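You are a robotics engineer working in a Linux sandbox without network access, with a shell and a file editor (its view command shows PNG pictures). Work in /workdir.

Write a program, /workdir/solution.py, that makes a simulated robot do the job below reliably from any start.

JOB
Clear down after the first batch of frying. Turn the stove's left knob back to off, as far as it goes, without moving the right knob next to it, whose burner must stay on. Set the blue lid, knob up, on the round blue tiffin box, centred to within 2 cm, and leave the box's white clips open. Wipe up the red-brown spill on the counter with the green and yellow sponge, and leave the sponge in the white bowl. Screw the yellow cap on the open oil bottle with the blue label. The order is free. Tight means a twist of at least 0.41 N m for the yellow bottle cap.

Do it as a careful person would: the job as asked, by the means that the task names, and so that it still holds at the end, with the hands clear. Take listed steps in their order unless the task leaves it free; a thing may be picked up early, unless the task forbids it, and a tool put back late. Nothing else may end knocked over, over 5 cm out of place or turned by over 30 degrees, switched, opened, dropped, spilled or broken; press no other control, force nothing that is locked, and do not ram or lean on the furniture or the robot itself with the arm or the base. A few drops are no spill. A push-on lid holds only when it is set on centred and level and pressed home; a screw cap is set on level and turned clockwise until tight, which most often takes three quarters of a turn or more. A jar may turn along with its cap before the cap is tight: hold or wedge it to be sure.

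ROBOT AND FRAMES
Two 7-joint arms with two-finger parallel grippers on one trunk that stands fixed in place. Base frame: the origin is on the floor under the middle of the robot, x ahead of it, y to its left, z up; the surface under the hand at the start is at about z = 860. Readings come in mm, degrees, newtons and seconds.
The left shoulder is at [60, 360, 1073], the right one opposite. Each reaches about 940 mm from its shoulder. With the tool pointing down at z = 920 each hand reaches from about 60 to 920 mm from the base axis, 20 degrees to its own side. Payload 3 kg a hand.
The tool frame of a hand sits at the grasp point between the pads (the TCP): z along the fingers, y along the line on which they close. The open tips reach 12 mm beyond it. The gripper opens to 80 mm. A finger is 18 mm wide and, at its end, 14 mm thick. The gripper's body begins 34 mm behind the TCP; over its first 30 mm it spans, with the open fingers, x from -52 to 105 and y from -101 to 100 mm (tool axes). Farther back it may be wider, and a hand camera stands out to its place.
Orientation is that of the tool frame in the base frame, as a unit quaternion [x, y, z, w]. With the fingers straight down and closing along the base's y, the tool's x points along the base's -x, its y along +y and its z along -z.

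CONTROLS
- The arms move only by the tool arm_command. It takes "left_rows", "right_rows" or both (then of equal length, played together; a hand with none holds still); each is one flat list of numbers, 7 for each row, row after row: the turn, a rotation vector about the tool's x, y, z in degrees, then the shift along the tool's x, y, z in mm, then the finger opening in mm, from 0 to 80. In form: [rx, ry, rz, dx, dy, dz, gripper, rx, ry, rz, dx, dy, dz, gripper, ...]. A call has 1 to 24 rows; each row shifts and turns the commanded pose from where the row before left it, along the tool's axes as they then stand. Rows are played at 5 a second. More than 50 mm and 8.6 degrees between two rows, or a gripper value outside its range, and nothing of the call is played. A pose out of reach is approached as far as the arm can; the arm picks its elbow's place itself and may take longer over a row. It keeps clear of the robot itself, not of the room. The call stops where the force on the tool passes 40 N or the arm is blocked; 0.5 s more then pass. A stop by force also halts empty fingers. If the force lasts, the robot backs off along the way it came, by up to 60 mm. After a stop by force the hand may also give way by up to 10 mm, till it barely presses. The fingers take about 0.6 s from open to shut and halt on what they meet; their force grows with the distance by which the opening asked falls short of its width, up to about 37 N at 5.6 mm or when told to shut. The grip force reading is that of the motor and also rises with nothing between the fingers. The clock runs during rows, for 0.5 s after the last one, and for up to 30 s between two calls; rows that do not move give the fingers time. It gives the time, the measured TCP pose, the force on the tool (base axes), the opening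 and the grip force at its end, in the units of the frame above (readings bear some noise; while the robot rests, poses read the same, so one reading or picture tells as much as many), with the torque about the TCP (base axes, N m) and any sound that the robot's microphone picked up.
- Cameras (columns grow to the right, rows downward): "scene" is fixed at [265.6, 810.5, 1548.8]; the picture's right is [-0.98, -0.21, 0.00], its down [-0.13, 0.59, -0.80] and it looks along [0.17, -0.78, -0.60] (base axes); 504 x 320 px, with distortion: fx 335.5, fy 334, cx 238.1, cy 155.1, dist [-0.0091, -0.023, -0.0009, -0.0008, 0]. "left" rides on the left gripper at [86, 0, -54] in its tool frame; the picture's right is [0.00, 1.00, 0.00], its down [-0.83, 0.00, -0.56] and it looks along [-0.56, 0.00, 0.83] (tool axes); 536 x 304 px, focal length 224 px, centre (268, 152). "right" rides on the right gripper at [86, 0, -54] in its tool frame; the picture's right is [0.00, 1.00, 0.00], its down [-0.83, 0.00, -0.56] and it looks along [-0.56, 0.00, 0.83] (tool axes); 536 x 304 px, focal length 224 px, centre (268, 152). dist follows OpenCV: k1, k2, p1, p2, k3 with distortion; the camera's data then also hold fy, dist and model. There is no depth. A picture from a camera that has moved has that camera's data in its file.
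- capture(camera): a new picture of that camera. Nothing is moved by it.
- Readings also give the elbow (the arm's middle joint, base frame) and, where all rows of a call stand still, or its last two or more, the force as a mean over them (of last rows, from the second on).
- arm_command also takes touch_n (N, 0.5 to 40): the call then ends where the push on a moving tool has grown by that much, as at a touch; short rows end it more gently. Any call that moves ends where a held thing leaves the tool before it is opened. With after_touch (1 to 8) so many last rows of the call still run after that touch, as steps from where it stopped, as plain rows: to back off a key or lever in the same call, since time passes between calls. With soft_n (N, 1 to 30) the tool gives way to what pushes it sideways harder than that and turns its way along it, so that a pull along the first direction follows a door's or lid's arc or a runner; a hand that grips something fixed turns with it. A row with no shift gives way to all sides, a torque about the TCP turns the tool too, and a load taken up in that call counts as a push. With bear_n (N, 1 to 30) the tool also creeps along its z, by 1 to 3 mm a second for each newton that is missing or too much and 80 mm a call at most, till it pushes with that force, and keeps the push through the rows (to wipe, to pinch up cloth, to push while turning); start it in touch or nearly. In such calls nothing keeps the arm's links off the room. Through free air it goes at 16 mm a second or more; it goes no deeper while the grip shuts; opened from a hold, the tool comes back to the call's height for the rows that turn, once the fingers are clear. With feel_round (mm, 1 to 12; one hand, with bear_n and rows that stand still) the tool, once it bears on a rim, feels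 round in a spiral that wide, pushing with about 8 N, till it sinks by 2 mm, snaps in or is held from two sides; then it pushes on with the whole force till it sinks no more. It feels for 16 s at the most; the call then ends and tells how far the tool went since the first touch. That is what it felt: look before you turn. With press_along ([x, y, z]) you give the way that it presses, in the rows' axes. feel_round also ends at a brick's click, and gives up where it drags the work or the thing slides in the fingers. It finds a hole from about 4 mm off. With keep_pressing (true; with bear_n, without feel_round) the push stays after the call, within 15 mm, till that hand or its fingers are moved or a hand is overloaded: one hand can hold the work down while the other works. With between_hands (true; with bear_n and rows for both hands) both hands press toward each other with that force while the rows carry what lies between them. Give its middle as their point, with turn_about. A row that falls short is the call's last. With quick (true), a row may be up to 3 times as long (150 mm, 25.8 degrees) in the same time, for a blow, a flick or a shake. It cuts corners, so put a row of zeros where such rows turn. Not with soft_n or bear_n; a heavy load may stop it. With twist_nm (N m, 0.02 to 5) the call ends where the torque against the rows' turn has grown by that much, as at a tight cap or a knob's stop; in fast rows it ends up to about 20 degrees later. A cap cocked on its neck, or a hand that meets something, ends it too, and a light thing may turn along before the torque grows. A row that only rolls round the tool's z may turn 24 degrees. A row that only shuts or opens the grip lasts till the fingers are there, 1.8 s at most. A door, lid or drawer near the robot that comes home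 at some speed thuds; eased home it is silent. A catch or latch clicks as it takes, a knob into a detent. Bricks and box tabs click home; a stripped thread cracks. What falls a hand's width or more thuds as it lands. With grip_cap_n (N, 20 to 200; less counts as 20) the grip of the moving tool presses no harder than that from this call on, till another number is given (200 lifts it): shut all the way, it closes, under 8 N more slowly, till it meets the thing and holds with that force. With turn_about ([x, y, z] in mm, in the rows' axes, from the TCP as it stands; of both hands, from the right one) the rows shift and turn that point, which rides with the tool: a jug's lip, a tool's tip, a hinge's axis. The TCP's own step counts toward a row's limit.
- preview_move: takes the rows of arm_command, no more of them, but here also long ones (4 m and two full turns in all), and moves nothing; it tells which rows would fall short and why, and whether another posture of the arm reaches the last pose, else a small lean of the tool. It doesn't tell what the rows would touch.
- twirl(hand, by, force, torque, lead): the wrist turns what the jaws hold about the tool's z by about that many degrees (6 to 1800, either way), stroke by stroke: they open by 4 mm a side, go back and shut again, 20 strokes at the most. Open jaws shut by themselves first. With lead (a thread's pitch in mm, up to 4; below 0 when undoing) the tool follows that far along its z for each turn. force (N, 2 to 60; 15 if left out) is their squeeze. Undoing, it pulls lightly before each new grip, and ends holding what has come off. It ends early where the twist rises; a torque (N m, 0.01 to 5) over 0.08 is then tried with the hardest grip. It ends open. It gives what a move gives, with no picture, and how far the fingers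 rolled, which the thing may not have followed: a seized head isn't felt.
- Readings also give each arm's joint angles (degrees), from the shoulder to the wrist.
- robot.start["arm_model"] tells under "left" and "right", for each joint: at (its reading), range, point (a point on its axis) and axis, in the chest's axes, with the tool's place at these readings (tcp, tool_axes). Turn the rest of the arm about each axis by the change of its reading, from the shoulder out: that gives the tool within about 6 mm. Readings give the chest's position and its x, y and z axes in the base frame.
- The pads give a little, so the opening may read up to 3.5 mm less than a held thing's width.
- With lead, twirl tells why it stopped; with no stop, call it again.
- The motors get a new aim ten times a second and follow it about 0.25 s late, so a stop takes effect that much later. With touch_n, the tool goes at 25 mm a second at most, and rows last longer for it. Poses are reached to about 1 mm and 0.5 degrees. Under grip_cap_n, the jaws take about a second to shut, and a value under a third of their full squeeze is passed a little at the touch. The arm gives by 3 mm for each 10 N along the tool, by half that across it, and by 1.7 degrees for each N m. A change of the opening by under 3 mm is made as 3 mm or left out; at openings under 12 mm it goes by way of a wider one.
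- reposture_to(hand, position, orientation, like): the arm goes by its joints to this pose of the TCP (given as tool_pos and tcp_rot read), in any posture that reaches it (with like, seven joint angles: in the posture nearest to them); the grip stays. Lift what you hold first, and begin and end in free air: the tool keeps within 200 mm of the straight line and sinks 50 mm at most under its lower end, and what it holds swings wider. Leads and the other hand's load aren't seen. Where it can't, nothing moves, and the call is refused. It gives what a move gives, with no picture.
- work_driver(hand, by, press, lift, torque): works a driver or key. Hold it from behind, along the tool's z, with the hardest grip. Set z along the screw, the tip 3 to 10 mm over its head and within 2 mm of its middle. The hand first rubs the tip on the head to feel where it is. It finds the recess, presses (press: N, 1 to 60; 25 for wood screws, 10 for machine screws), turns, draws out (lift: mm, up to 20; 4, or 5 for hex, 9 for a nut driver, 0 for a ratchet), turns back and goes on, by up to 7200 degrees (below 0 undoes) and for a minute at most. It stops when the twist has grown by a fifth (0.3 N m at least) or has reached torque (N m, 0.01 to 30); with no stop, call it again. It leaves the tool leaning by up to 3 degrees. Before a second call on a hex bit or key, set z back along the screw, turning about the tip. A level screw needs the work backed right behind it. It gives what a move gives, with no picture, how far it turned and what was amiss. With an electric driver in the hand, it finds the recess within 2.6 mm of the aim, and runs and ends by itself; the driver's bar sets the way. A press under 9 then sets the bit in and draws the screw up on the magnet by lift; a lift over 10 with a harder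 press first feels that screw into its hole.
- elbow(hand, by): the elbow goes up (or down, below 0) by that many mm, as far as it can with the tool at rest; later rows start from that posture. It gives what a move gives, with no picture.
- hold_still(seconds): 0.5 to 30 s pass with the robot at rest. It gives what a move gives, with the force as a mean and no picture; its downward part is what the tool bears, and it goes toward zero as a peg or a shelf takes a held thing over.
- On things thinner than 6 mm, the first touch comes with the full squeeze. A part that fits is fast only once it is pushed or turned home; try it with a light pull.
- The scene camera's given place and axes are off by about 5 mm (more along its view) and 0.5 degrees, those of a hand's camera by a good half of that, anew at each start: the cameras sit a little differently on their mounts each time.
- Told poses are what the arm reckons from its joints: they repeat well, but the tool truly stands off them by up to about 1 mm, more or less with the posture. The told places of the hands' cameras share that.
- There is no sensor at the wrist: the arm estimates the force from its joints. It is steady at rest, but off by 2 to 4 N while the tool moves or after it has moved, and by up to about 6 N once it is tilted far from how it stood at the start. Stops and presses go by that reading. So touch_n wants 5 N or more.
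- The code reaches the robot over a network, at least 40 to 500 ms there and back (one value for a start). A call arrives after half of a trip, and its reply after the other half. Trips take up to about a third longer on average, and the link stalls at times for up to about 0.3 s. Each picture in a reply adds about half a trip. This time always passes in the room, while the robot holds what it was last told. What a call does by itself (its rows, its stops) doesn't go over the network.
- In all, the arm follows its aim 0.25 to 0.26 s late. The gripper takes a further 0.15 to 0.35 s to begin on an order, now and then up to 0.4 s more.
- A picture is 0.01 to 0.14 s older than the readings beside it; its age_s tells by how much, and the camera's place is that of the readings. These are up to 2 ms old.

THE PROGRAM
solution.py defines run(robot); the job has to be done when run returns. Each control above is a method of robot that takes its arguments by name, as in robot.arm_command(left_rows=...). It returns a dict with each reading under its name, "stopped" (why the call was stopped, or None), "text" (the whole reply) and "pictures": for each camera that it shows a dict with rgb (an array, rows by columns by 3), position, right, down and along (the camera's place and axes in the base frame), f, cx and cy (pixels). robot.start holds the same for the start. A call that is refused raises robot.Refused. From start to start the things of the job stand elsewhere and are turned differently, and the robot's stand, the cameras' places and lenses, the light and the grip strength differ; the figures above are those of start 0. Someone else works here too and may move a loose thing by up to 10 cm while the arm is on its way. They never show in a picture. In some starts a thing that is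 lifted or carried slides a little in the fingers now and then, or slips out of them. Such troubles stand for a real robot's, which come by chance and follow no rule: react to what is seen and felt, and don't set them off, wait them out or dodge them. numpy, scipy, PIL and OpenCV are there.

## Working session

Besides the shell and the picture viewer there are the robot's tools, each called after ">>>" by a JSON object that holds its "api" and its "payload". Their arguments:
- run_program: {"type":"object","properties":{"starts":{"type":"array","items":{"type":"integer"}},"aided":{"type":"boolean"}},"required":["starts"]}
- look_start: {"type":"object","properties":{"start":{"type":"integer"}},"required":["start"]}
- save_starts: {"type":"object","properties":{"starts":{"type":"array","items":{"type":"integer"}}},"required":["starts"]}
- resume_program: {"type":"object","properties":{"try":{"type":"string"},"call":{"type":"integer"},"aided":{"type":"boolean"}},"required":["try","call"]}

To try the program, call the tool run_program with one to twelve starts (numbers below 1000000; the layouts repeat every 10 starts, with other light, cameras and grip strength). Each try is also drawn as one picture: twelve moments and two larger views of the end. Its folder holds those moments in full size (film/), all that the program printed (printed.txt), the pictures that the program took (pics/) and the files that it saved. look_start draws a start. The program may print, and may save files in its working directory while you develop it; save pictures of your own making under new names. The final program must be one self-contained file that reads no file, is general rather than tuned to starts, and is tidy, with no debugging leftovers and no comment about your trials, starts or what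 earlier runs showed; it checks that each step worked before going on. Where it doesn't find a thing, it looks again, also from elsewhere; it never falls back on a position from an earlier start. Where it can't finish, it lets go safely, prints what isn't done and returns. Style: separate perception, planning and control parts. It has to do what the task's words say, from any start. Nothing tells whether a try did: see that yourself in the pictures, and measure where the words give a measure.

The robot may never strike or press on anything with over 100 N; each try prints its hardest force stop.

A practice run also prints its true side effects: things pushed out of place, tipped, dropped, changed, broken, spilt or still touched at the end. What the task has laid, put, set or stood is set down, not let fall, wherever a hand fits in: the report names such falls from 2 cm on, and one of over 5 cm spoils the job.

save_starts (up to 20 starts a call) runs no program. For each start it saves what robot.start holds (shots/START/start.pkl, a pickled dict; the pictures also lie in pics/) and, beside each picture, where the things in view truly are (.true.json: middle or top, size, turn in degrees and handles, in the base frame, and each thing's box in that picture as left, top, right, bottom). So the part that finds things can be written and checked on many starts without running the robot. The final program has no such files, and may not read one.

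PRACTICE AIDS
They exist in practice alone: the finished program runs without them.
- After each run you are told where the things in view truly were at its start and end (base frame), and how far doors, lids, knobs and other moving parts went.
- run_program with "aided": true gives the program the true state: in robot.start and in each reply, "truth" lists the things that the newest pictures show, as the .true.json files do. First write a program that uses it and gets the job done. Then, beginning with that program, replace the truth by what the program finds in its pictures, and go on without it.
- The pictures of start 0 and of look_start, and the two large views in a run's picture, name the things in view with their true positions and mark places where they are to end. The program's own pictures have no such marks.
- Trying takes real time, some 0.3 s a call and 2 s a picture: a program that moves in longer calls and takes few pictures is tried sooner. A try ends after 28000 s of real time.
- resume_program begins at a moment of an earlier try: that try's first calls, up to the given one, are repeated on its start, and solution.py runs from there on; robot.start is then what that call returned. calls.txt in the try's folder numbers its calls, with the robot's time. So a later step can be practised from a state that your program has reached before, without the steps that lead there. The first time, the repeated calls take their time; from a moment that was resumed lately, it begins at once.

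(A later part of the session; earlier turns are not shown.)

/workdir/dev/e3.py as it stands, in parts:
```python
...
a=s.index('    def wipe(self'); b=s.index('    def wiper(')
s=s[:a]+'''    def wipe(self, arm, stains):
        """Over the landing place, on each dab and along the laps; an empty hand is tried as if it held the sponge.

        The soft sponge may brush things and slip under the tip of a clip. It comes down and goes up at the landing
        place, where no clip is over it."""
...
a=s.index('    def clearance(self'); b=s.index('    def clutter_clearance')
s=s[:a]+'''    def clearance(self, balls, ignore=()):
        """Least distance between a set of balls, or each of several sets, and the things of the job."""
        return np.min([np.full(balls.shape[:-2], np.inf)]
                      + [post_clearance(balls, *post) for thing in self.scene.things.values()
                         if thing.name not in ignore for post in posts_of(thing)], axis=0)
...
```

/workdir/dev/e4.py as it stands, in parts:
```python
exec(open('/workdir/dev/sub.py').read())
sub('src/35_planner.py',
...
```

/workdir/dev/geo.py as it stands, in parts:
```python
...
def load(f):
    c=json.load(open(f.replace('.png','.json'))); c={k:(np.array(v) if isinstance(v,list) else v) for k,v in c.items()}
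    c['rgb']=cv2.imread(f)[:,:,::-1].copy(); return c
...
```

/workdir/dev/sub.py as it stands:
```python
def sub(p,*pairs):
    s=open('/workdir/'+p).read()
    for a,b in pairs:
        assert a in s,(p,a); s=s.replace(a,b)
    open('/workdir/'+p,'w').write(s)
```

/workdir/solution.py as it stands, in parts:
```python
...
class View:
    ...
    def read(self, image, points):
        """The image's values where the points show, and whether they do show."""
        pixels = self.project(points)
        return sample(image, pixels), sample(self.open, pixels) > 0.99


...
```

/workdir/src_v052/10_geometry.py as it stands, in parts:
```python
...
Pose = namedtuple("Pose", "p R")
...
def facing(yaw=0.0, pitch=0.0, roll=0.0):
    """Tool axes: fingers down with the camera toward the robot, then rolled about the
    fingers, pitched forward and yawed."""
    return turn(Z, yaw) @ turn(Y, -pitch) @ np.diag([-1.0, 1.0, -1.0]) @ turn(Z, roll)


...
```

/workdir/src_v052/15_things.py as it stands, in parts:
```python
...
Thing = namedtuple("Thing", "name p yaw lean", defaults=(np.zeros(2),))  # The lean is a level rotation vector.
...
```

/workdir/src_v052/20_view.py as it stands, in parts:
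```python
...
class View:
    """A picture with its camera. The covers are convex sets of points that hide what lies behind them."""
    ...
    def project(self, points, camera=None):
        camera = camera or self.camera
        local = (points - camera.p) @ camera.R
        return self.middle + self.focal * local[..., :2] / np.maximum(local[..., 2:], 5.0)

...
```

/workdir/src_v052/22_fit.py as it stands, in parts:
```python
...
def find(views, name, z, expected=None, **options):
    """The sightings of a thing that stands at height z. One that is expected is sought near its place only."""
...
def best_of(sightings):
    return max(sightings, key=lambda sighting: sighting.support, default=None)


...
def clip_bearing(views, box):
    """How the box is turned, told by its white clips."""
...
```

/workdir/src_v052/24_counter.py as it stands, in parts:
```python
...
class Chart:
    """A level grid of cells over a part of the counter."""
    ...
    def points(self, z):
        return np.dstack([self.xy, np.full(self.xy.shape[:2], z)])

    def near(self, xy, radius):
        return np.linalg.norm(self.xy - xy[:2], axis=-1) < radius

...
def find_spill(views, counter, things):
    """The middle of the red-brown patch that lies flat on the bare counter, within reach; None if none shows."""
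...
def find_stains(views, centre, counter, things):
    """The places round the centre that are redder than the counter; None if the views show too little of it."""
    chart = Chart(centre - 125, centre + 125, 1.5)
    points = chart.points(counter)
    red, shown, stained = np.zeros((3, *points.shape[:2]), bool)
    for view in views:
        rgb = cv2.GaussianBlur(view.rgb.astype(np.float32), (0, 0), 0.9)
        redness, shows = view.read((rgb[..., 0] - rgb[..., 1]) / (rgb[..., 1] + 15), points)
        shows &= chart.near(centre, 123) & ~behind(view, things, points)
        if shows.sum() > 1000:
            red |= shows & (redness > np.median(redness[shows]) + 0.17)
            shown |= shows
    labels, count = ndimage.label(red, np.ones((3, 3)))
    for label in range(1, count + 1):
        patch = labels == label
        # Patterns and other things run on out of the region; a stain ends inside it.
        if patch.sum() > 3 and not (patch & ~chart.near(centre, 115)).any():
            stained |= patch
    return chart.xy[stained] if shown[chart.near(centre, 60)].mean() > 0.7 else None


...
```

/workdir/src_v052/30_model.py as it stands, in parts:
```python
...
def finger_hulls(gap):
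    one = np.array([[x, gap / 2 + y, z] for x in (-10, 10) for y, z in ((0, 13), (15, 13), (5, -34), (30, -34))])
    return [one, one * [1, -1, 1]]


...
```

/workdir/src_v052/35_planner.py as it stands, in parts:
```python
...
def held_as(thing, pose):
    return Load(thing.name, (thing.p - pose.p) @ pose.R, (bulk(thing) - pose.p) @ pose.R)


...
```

View /workdir/runs/056_start607/film.png

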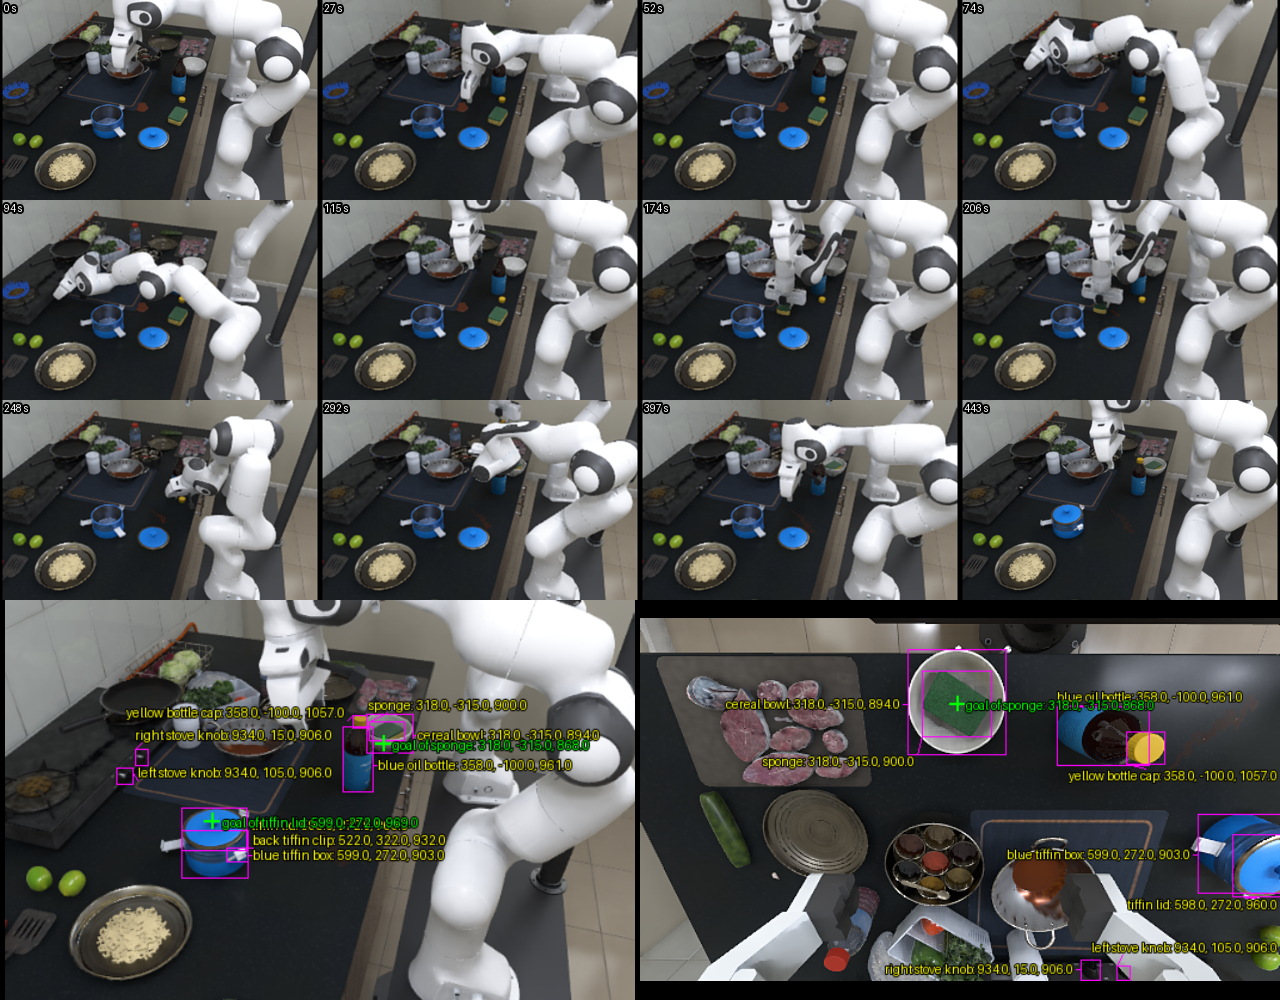

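```bash
cd /workdir && ls runs/056_start607/pics/*.png | sed 's/.*\///' | tr '\n' ' '; tail -60 runs/056_start607/calls.txt | tr '\n' ';'; cat dev/mont.py
```

```text
000_left.png 000_right.png 000_scene.png 003_left.png 004_right.png 007_left.png 009_left.png 011_left.png 014_left.png 016_left.png 019_left.png 021_left.png 025_right.png 028_right.png 030_right.png 032_right.png 035_right.png 037_right.png 040_right.png 043_left.png 044_right.png 047_left.png 049_left.png 054_left.png 069_left.png 074_left.png 075_right.png 076_left.png 078_right.png 081_right.png 083_right.png 085_right.png 091_left.png 122_right.png 124_right.png 128_right.png 129_left.png 135_right.png 139_left.png 140_right.png 142_left.png 144_left.png 146_left.png 161_right.png 163_right.png 166_right.png 176_left.png 178_left.png 181_left.png 186_right.png 206_left.png 207_right.png 209_left.png 212_left.png 214_left.png 217_left.png 221_left.png 223_left.png 225_left.png 232_right.png 233_left.png 240_left.png 151 296.8 s arm_command;152 296.9 s capture;153 298.2 s arm_command;154 300.4 s arm_command;155 302.6 s arm_command;156 305.9 s arm_command;157 306.1 s capture;158 307.4 s arm_command;159 308.2 s arm_command;160 312.9 s arm_command;161 326.0 s arm_command;162 327.2 s arm_command;163 328.3 s arm_command;164 329.1 s arm_command;165 376.6 s twirl;166 377.6 s arm_command;167 379.0 s arm_command;168 380.4 s arm_command;169 381.4 s arm_command;170 383.1 s reposture_to;171 385.2 s arm_command;172 386.6 s arm_command;173 389.9 s reposture_to;174 390.1 s capture;175 390.2 s capture;176 393.9 s reposture_to;177 394.0 s capture;178 397.1 s reposture_to;179 397.2 s capture;180 399.7 s arm_command;181 399.9 s capture;182 401.6 s arm_command;183 402.4 s arm_command;184 402.5 s capture;185 404.3 s arm_command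;186 405.7 s arm_command;187 410.4 s reposture_to;188 410.5 s capture;189 413.1 s arm_command;190 413.2 s capture;191 414.7 s arm_command;192 414.8 s capture;193 415.9 s arm_command;194 418.3 s arm_command;195 420.1 s arm_command;196 421.5 s arm_command;197 424.9 s arm_command;198 425.1 s capture;199 425.5 s capture;200 427.6 s arm_command;201 428.5 s arm_command;202 431.2 s arm_command;203 432.6 s arm_command;204 434.2 s arm_command;205 435.3 s arm_command;206 435.4 s capture;207 437.0 s arm_command;208 438.2 s arm_command;209 439.2 s arm_command;210 443.4 s reposture_to;import sys,cv2,numpy as np,glob
# usage: mont.py out scale cols files...
out,sc,cols=sys.argv[1],float(sys.argv[2]),int(sys.argv[3])
ims=[]
for f in sys.argv[4:]:
    im=cv2.imread(f); im=cv2.resize(im,None,fx=sc,fy=sc,interpolation=cv2.INTER_CUBIC if sc>1 else cv2.INTER_AREA)
    cv2.putText(im,f.split('/')[-1][:-4],(3,12),0,0.45,(0,255,255),1); ims.append(im)
H=max(i.shape[0] for i in ims);W=max(i.shape[1] for i in ims)
ims=[cv2.copyMakeBorder(i,0,H-i.shape[0],0,W-i.shape[1],0) for i in ims]
while len(ims)%cols: ims.append(np.zeros_like(ims[0]))
cv2.imwrite(out,np.vstack([np.hstack(ims[i:i+cols]) for i in range(0,len(ims),cols)]))
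```

```bash
cd /workdir/runs/056_start607/pics && python /workdir/dev/mont.py /workdir/dev/a.png 0.8 3 209_left.png 212_left.png 214_left.png 217_left.png 221_left.png 223_left.png 225_left.png 232_right.png 233_left.png 240_left.png 000_left.png 206_left.png
```

```text
(no output)
```

View /workdir/dev/a.png

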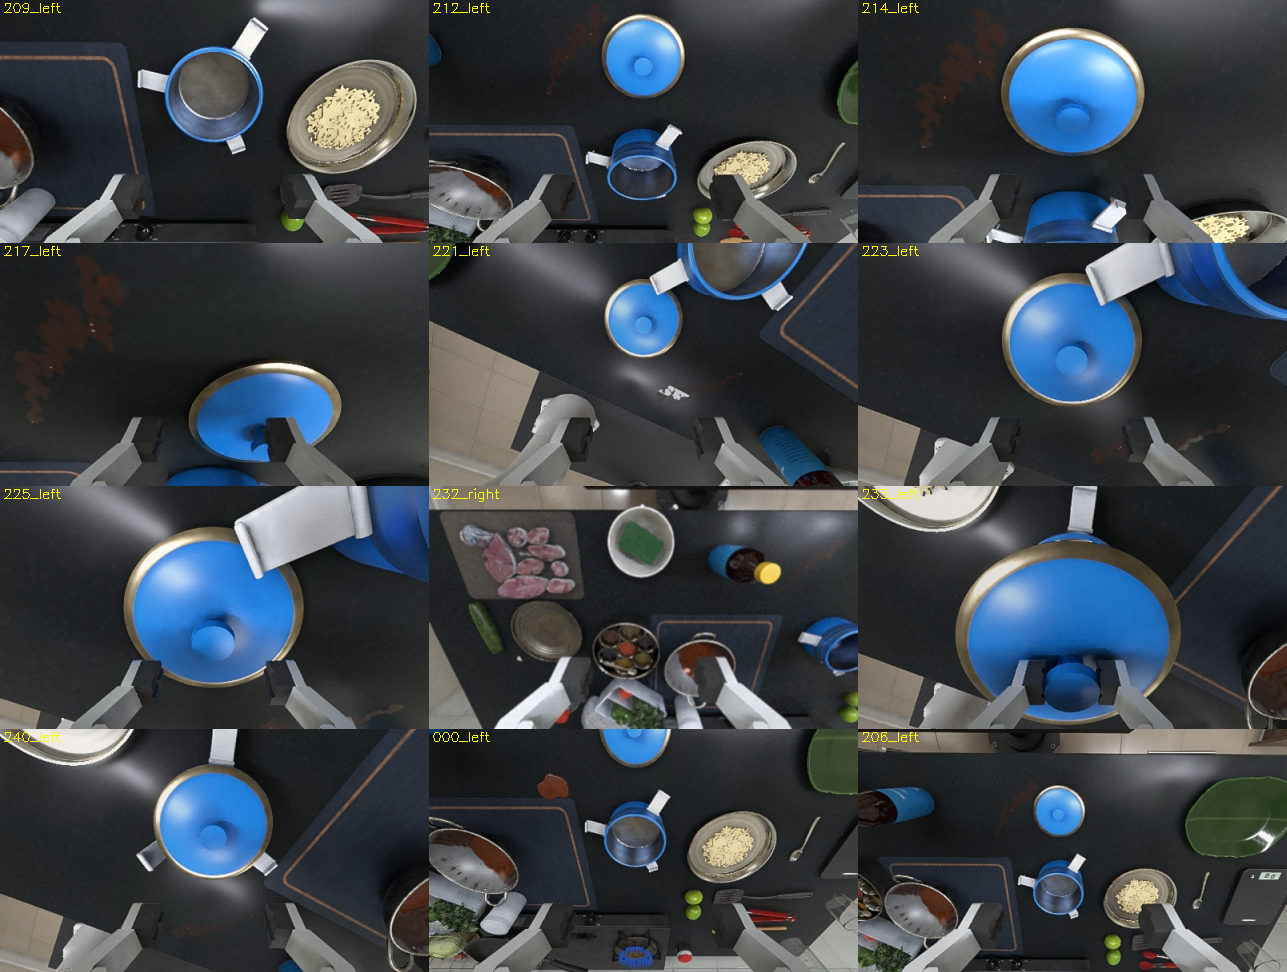

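```bash
cd /workdir/runs/056_start607/pics && python /workdir/dev/mont.py /workdir/dev/a.png 0.8 3 074_left.png 076_left.png 078_right.png 081_right.png 083_right.png 085_right.png 091_left.png 122_right.png 124_right.png 129_left.png 139_left.png 142_left.png; sed -n 55,125p ../calls.txt | tr '\n' ';'
```

```text
55 103.2 s capture;56 105.9 s arm_command;57 107.3 s arm_command;58 110.1 s reposture_to;59 110.2 s capture;60 110.4 s capture;61 114.8 s capture;62 115.0 s capture;63 143.7 s reposture_to;64 143.8 s capture;65 146.6 s arm_command;66 146.7 s capture;67 148.4 s arm_command;68 148.5 s capture;69 150.1 s arm_command;70 152.3 s arm_command;71 155.1 s arm_command;72 156.5 s arm_command;73 156.6 s capture;74 164.3 s arm_command;75 165.9 s arm_command;76 167.3 s arm_command;77 169.5 s arm_command;78 170.9 s arm_command;79 172.2 s arm_command;80 174.4 s arm_command;81 176.0 s arm_command;82 177.4 s arm_command;83 179.6 s arm_command;84 181.0 s arm_command;85 182.5 s arm_command;86 184.7 s arm_command;87 186.3 s arm_command;88 187.7 s arm_command;89 189.9 s arm_command;90 191.5 s arm_command;91 192.9 s arm_command;92 195.2 s arm_command;93 198.2 s arm_command;94 202.4 s arm_command;95 206.0 s arm_command;96 207.2 s arm_command;97 208.4 s arm_command;98 211.3 s arm_command;99 211.4 s capture;100 213.1 s arm_command;101 213.2 s capture;102 221.9 s arm_command;103 222.9 s arm_command;104 223.0 s capture;105 223.2 s capture;106 225.6 s arm_command;107 228.2 s arm_command;108 229.5 s arm_command;109 230.9 s arm_command;110 231.9 s arm_command;111 232.0 s capture;112 233.1 s arm_command;113 235.0 s reposture_to;114 235.1 s capture;115 235.3 s capture;116 242.2 s reposture_to;117 242.3 s capture;118 244.9 s arm_command;119 245.0 s capture;120 246.9 s arm_command;121 247.0 s capture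;122 248.1 s arm_command;123 250.3 s arm_command;124 252.1 s arm_command;125 253.6 s arm_command;
```

View /workdir/dev/a.png

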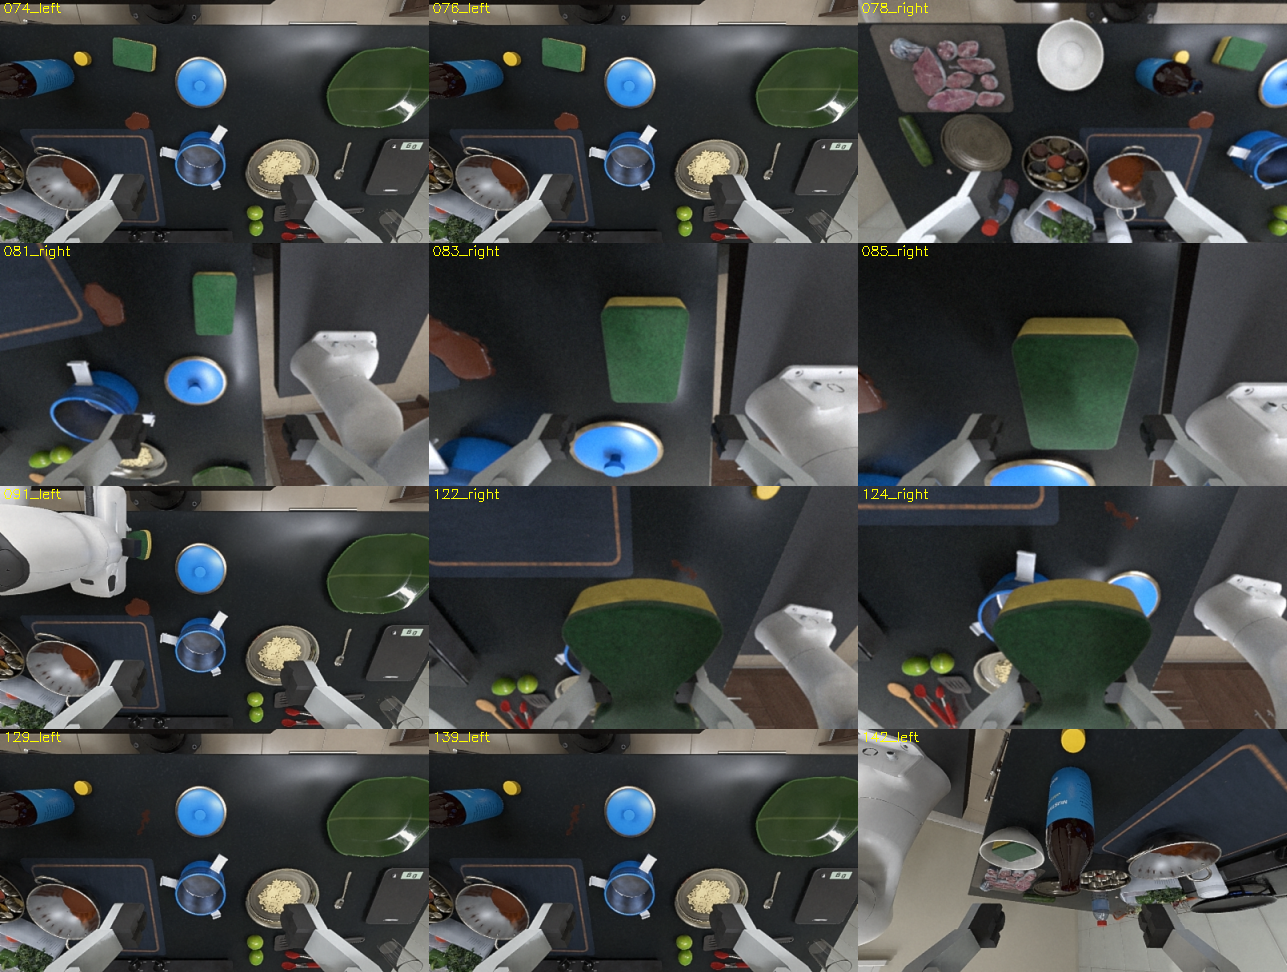

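```bash
cd /workdir && cat > dev/t31.py <<'E'
import sys,glob,json,numpy as np,cv2
from PIL import Image
sys.path.insert(0,'/workdir'); import solution_052 as S
runs=[r for a in sys.argv[1:] for r in sorted(glob.glob(f'/workdir/runs/{a}*'))]; tiles=[]
for r in runs:
    vs=[]
    for j in sorted(glob.glob(r+'/pics/*_left.json')):
        d=json.load(open(j)); d=d.get('camera',d) if isinstance(d.get('camera'),dict) else d
        vs.append((j,d))
    rest=[(j,d) for j,d in vs if abs(d['position'][2]-1360)<60 and abs(d['position'][1]-310)<25 and d['position'][0]<340]
    j,d=rest[-1]
    d=dict(d); d['rgb']=np.array(Image.open(j[:-5]+'.png').convert('RGB'))
    v=S.View(d,np.zeros(6))
    ch=S.Chart((220,-200),(700,340),2.1); px=v.project(ch.points(860.)).astype(np.float32)
    im=cv2.remap(v.rgb,px[...,0],px[...,1],cv2.INTER_LINEAR)[::-1,::-1]
    t=np.ascontiguousarray(np.clip(255*(im/255.)**0.7,0,255).astype(np.uint8)); cv2.putText(t,r[-3:],(4,16),0,0.6,(255,255,0),2); tiles.append(t)
while len(tiles)%6: tiles.append(tiles[0]*0)
Image.fromarray(np.vstack([np.hstack(tiles[i:i+6]) for i in range(0,len(tiles),6)])).save('/workdir/dev/a.png')
E
python dev/t31.py 047 052 056
```

```text
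(no output)
```

View /workdir/dev/a.png

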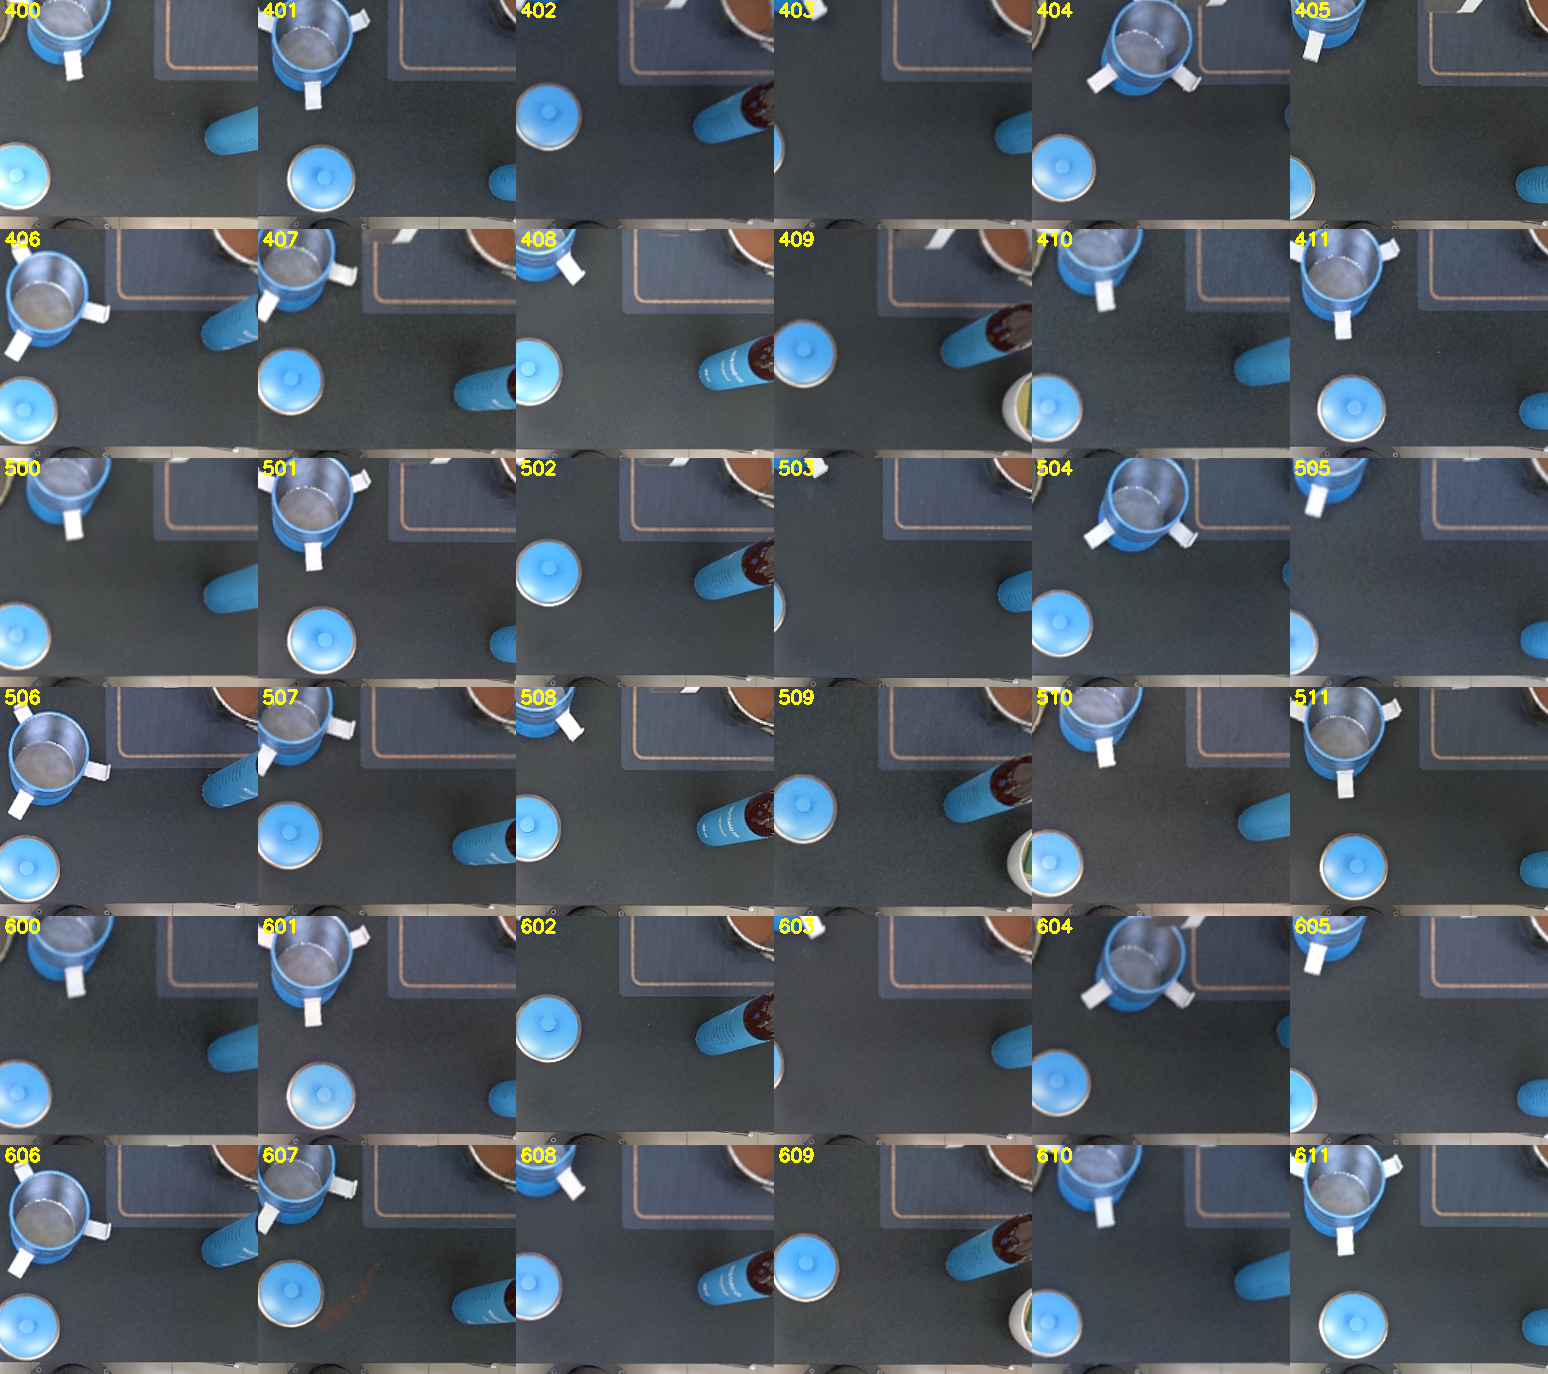

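```bash
cd /workdir && cat > dev/t32.py <<'E'
import sys,glob,json,numpy as np,cv2
from PIL import Image
sys.path.insert(0,'/workdir'); import solution_052 as S
r=sys.argv[1]; tiles=[]
for n in sys.argv[2:]:
    j=f'/workdir/runs/{r}/pics/{n}.json'
    d=json.load(open(j)); d=dict(d.get('camera',d) if isinstance(d.get('camera'),dict) else d)
    d['rgb']=np.array(Image.open(j[:-5]+'.png').convert('RGB'))
    v=S.View(d,np.zeros(6))
    ch=S.Chart((260,0),(560,280),0.9); px=v.project(ch.points(860.)).astype(np.float32)
    im=cv2.remap(v.rgb,px[...,0],px[...,1],cv2.INTER_CUBIC)[::-1,::-1]
    t=np.ascontiguousarray(np.clip(255*(im/255.)**0.65,0,255).astype(np.uint8)); cv2.putText(t,n,(4,16),0,0.6,(255,255,0),2); tiles.append(t)
while len(tiles)%4: tiles.append(tiles[0]*0)
Image.fromarray(np.vstack([np.hstack(tiles[i:i+4]) for i in range(0,len(tiles),4)])).save('/workdir/dev/a.png')
E
python dev/t32.py 056_start607 076_left 122_right 124_right 129_left 139_left 140_right 206_left 212_left 214_left 217_left 223_left 240_left
```

```text
(no output)
```

View /workdir/dev/a.png

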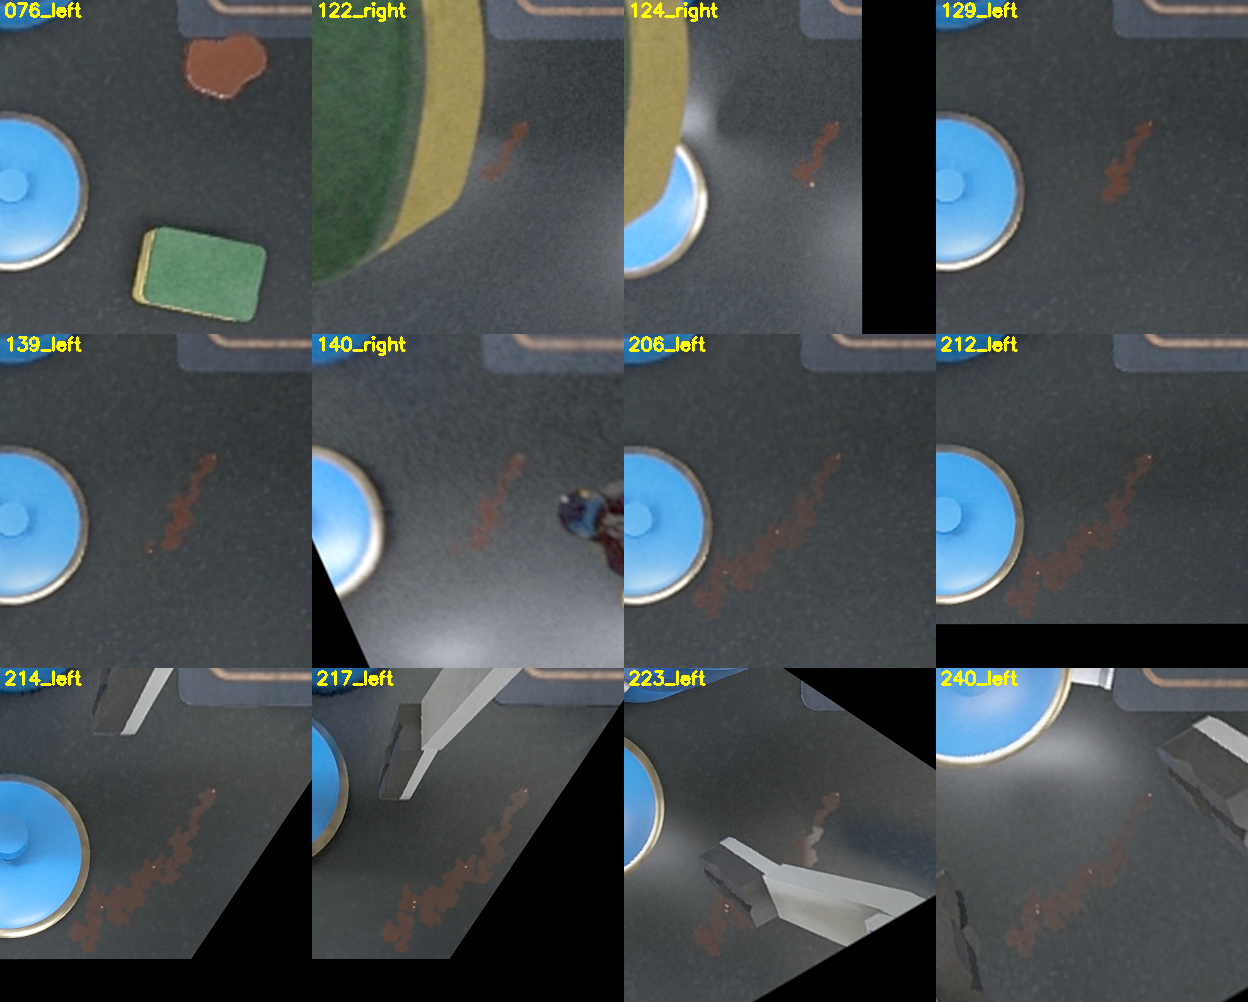

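```bash
cd /workdir && ls src && cat dev/sub.py && cat > dev/t33.py <<'E'
# offline test of find_stains on stored pictures: before (rest views), just after wiping (hand views), end (rest views)
import sys,glob,json,numpy as np,cv2,pickle,os
from PIL import Image
sys.path.insert(0,'/workdir'); import solution as S
from multiprocessing import Pool
def load(j,covers=()):
    d=json.load(open(j)); d=dict(d.get('camera',d) if isinstance(d.get('camera'),dict) else d)
    d['rgb']=np.array(Image.open(j[:-5]+'.png').convert('RGB')); return d
def tool(d):
    C=np.column_stack([d[k] for k in ('right','down','along')])
    M=np.column_stack([[0,1,0],[-0.829,0,-0.559],[-0.559,0,0.829]])
    R=C@M.T; return S.Pose(np.array(d['position'])-R@[86,0,-54],R)
def view(d,gap=80,sponge=False):
    p=tool(d); cov=S.finger_hulls(gap)
    if sponge: cov=cov+[S.held_as(S.Thing('sponge',np.zeros(3),0.),S.Pose(22*S.Z,S.facing())).points*(1.08,1.08,1.25)]
    return S.View(d,np.zeros(6),[c@p.R.T+p.p for c in cov])
def prep(r):
    ds=[(os.path.basename(j)[:-5],load(j)) for j in sorted(glob.glob(r+'/pics/*_[lr]*.json'))]
    isrest=lambda d: abs(d['position'][2]-1360)<60 and abs(abs(d['position'][1])-310)<25 and d['position'][0]<340
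    pairs=[i for i in range(len(ds)-1) if ds[i][0].endswith('left') and ds[i+1][0].endswith('right') and isrest(ds[i][1]) and isrest(ds[i+1][1])]
    hand=[i for i in range(len(ds)) if abs(tool(ds[i][1]).p[2]-1141)<4 and tool(ds[i][1]).R[2,2]<-0.99 and i>20]
    if not hand: return None
    before=[i for i in pairs if i<hand[0]][-1]
    out={}
    for key,i in (('before',before),('end',pairs[-1])):
        vs=[view(ds[i][1]),view(ds[i+1][1])]; th={}
        for n in S.SHAPES:
            b=S.best_of(S.find(vs,n,860.))
            if b: th[n]=b.thing._replace(yaw=S.clip_bearing(vs,b.thing)) if n=='box' else b.thing
        out[key]=([ds[i][1],ds[i+1][1]],th)
        if key=='before': out['spill']=S.find_spill(vs,860.,th.values())
    out['hand']=([ds[i][1] for i in hand[-2:]],{k:v for k,v in out['before'][1].items() if k!='sponge'})
    return r[-3:],out
if __name__=='__main__':
    runs=[r for a in sys.argv[1:] for r in sorted(glob.glob(f'/workdir/runs/{a}*'))]
    res=dict(filter(None,Pool(2).map(prep,runs))); pickle.dump(res,open('/workdir/dev/stains.pk','wb')); print(list(res))
E
OMP_NUM_THREADS=1 python dev/t33.py 047 052 056
```

```text
00_head.py
10_geometry.py
15_things.py
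20_view.py
22_fit.py
24_counter.py
26_stove.py
30_model.py
35_planner.py
40_control.py
50_job.py
60_steps.py
def sub(p,*pairs):
    s=open('/workdir/'+p).read()
    for a,b in pairs:
        assert a in s,(p,a); s=s.replace(a,b)
    open('/workdir/'+p,'w').write(s)
['400', '401', '402', '403', '404', '405', '406', '407', '408', '409', '410', '411', '500', '501', '502', '503', '504', '505', '506', '507', '508', '509', '510', '511', '600', '601', '602', '603', '604', '605', '606', '607', '608', '609', '610', '611']
```

```bash
cd /workdir && python - <<'E'
exec(open('/workdir/dev/sub.py').read())
sub('src/24_counter.py',
('''    """The places round the centre that are redder than the counter; None if the views show too little of it."""
    chart = Chart(centre - 125, centre + 125, 1.5)
''','''    """The places round the centre that are redder than the counter; None if the views show too little of it."""
    chart = Chart(centre - 225, centre + 225, 1.5)
'''),
('''chart.near(centre, 123) & ~behind''','''chart.near(centre, 220) & ~behind'''),
('''        if shows.sum() > 1000:
            red |= shows & (redness > np.median(redness[shows]) + 0.17)
''','''        if (shows & inner).sum() > 1000:
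            red |= shows & (redness > np.median(redness[shows & inner]) + 0.17)
'''),
('''    points = chart.points(counter)
    red, shown''','''    points, inner = chart.points(counter), chart.near(centre, 115)
    red, shown'''),
('''    labels, count = ndimage.label(red, np.ones((3, 3)))
''','''    labels, count = ndimage.label(red, np.ones((3, 3)))
    out_of_sight = ndimage.binary_dilation(~shown, iterations=3) & ~inner
'''),
('''        # Patterns and other things run on out of the region; a stain ends inside it.
        if patch.sum() > 3 and not (patch & ~chart.near(centre, 115)).any():
''','''        # Patterns and other things run on out of sight; a stain, even a long trickle, has an end.
        if (patch & inner).sum() > 3 and not (patch & out_of_sight).any():
'''))
E
cat src/*.py > solution.py; cat > dev/t34.py <<'E'
import sys,pickle,numpy as np
sys.path.insert(0,'/workdir'); sys.path.insert(0,'/workdir/dev'); import solution as S, solution_052 as O
from t33 import view
from multiprocessing import Pool
res=pickle.load(open('/workdir/dev/stains.pk','rb'))
def one(k):
    o=res[k]; s=k
    for key in ('before','hand','end'):
        ds,th=o[key]; vs=[view(d,33,True) if key=='hand' else view(d) for d in ds]
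        a,b=(M.find_stains(vs,o['spill'],860.,list(th.values())) for M in (O,S))
        s+=f'  {key} {None if a is None else len(a)}/{None if b is None else len(b)}'
    return s
print('\n'.join(Pool(2).map(one,list(res))))
E
OMP_NUM_THREADS=1 python dev/t34.py
```

```text
400  before 1893/1890  hand 10/10  end 35/32
401  before 2144/2140  hand 137/160  end 0/0
402  before 1844/1847  hand 0/0  end 0/0
403  before 2013/2017  hand 0/0  end 146/148
404  before 2111/2110  hand 0/0  end 0/0
405  before 2139/2131  hand 0/0  end 0/0
406  before 2060/2062  hand 0/0  end 36/40
407  before 1962/1955  hand 16/16  end 0/0
408  before 2044/2046  hand 15/15  end 80/80
409  before 1852/1851  hand 0/0  end 0/4
410  before 1950/1949  hand 0/0  end 0/0
411  before 2035/2035  hand 0/0  end 0/0
500  before 1956/1942  hand 0/0  end 350/354
501  before 2232/2233  hand 0/0  end 0/0
502  before 1781/1794  hand 9/11  end 13/0
503  before 2246/2240  hand 0/0  end 0/0
504  before 1904/1903  hand 0/0  end 0/0
505  before 2040/2048  hand 0/0  end 0/0
506  before 1950/1948  hand 0/0  end 18/16
507  before 2165/2164  hand 0/0  end 0/0
508  before 1918/1914  hand 0/0  end 0/0
509  before 1874/1874  hand 0/0  end 0/0
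510  before 1910/1907  hand 14/14  end 28/24
511  before 1958/1961  hand 0/0  end 0/0
600  before 2002/1998  hand 19/21  end 248/243
601  before 2124/2116  hand 0/0  end 0/0
602  before 2001/2001  hand 0/0  end 90/93
603  before 2016/2011  hand 19/20  end 0/0
604  before 1961/1959  hand 0/0  end 0/0
605  before 2032/2033  hand 0/0  end 0/0
606  before 1973/1971  hand 0/0  end 13/10
607  before 1972/1977  hand 0/408  end 0/0
608  before 1938/1930  hand 0/0  end 0/0
609  before 1868/1858  hand 0/0  end 0/0
610  before 1948/1954  hand 0/0  end 0/0
611  before 2017/2018  hand 0/0  end 0/0
```

```bash
cd /workdir && cat > dev/t35.py <<'E'
import sys,pickle,numpy as np,cv2
from PIL import Image
sys.path.insert(0,'/workdir'); sys.path.insert(0,'/workdir/dev'); import solution as S
from t33 import view
res=pickle.load(open('/workdir/dev/stains.pk','rb')); tiles=[]
for a in sys.argv[1:]:
    k,key=a.split(':'); o=res[k]; ds,th=o[key]; vs=[view(d,33,True) if key=='hand' else view(d) for d in ds]
    st=S.find_stains(vs,o['spill'],860.,list(th.values()))
    for v in vs:
        ch=S.Chart(o['spill']-150,o['spill']+150,1.2); px=v.project(ch.points(860.)).astype(np.float32)
        im=cv2.remap(v.rgb,px[...,0],px[...,1],cv2.INTER_LINEAR); im=np.clip(255*(im/255.)**0.7,0,255).astype(np.uint8)
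        m=np.zeros(im.shape[:2],np.uint8); ij=((st-ch.low)/1.2).round().astype(int).clip(0,249); m[ij[:,0],ij[:,1]]=1
        m=cv2.dilate(m,np.ones((9,9))); im[(m-cv2.erode(m,np.ones((3,3))))>0]=(0,255,0)
        t=np.ascontiguousarray(im[::-1,::-1]); cv2.putText(t,a+' '+''.join(n[:3]+' ' for n in th),(4,12),0,0.35,(255,255,0),1); tiles.append(t)
while len(tiles)%6: tiles.append(tiles[0]*0)
Image.fromarray(np.vstack([np.hstack(tiles[i:i+6]) for i in range(0,len(tiles),6)])).save('/workdir/dev/a.png')
E
python dev/t35.py 403:end 500:end 600:end 602:end 408:end 406:end 401:hand 603:hand 607:hand
```

```text
Traceback (most recent call last):
  File "/workdir/dev/t35.py", line 16, in <module>
    Image.fromarray(np.vstack([np.hstack(tiles[i:i+6]) for i in range(0,len(tiles),6)])).save('/workdir/dev/a.png')
                               ~~~~~~~~~^^^^^^^^^^^^^^
ValueError: all the input array dimensions except for the concatenation axis must match exactly, but along dimension 0, the array at index 0 has size 250 and the array at index 2 has size 251
```

View /workdir/dev/a.png

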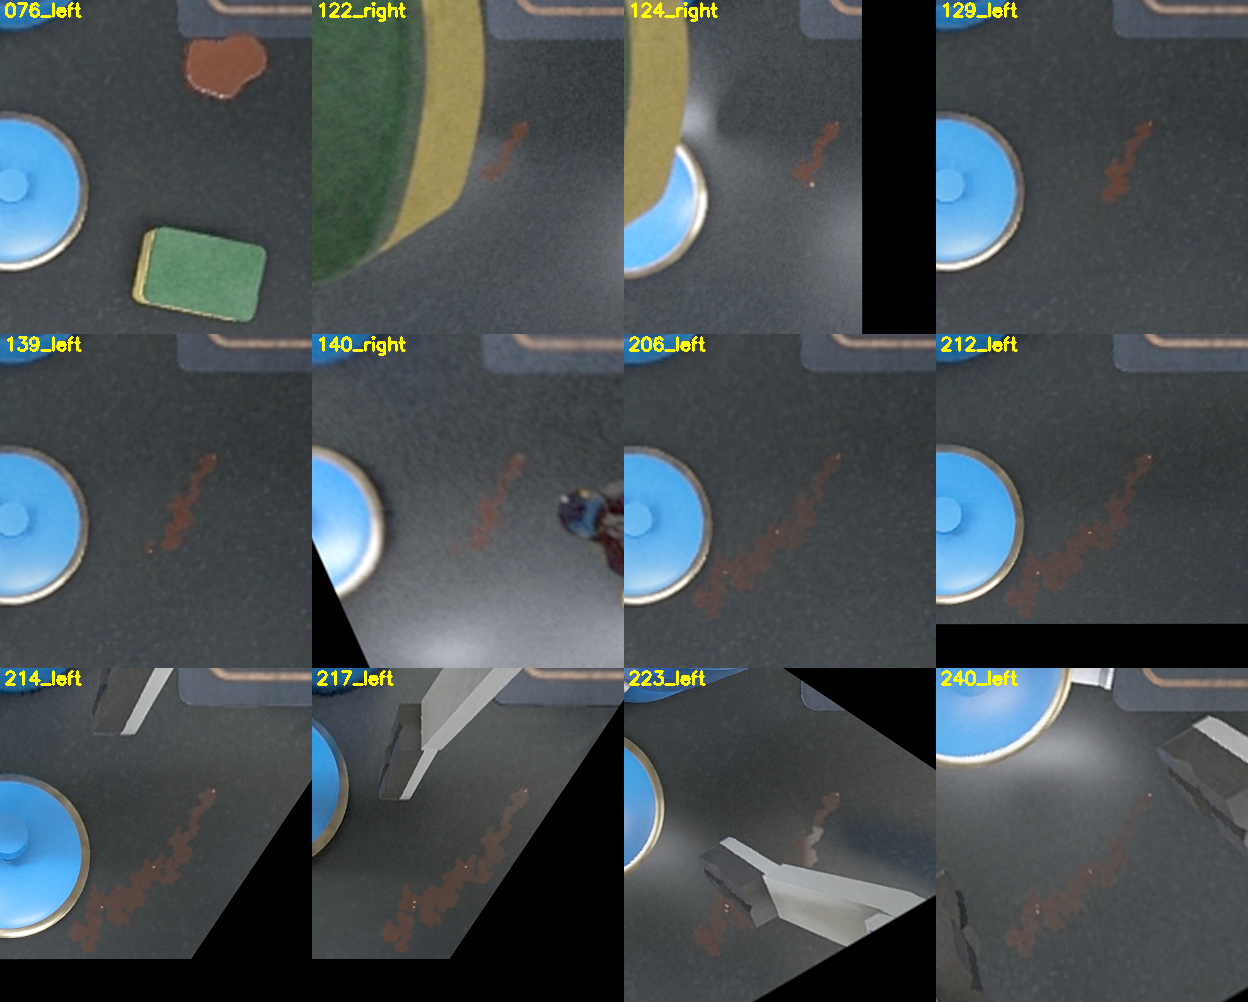

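```bash
cd /workdir && sed -i "s/o\['spill'\]+150,1.2/o['spill']+149.5,1.2/" dev/t35.py && python dev/t35.py 403:end 500:end 600:end 602:end 408:end 406:end 401:hand 603:hand 607:hand && cp dev/a.png dev/b.png
```

```text
(no output)
```

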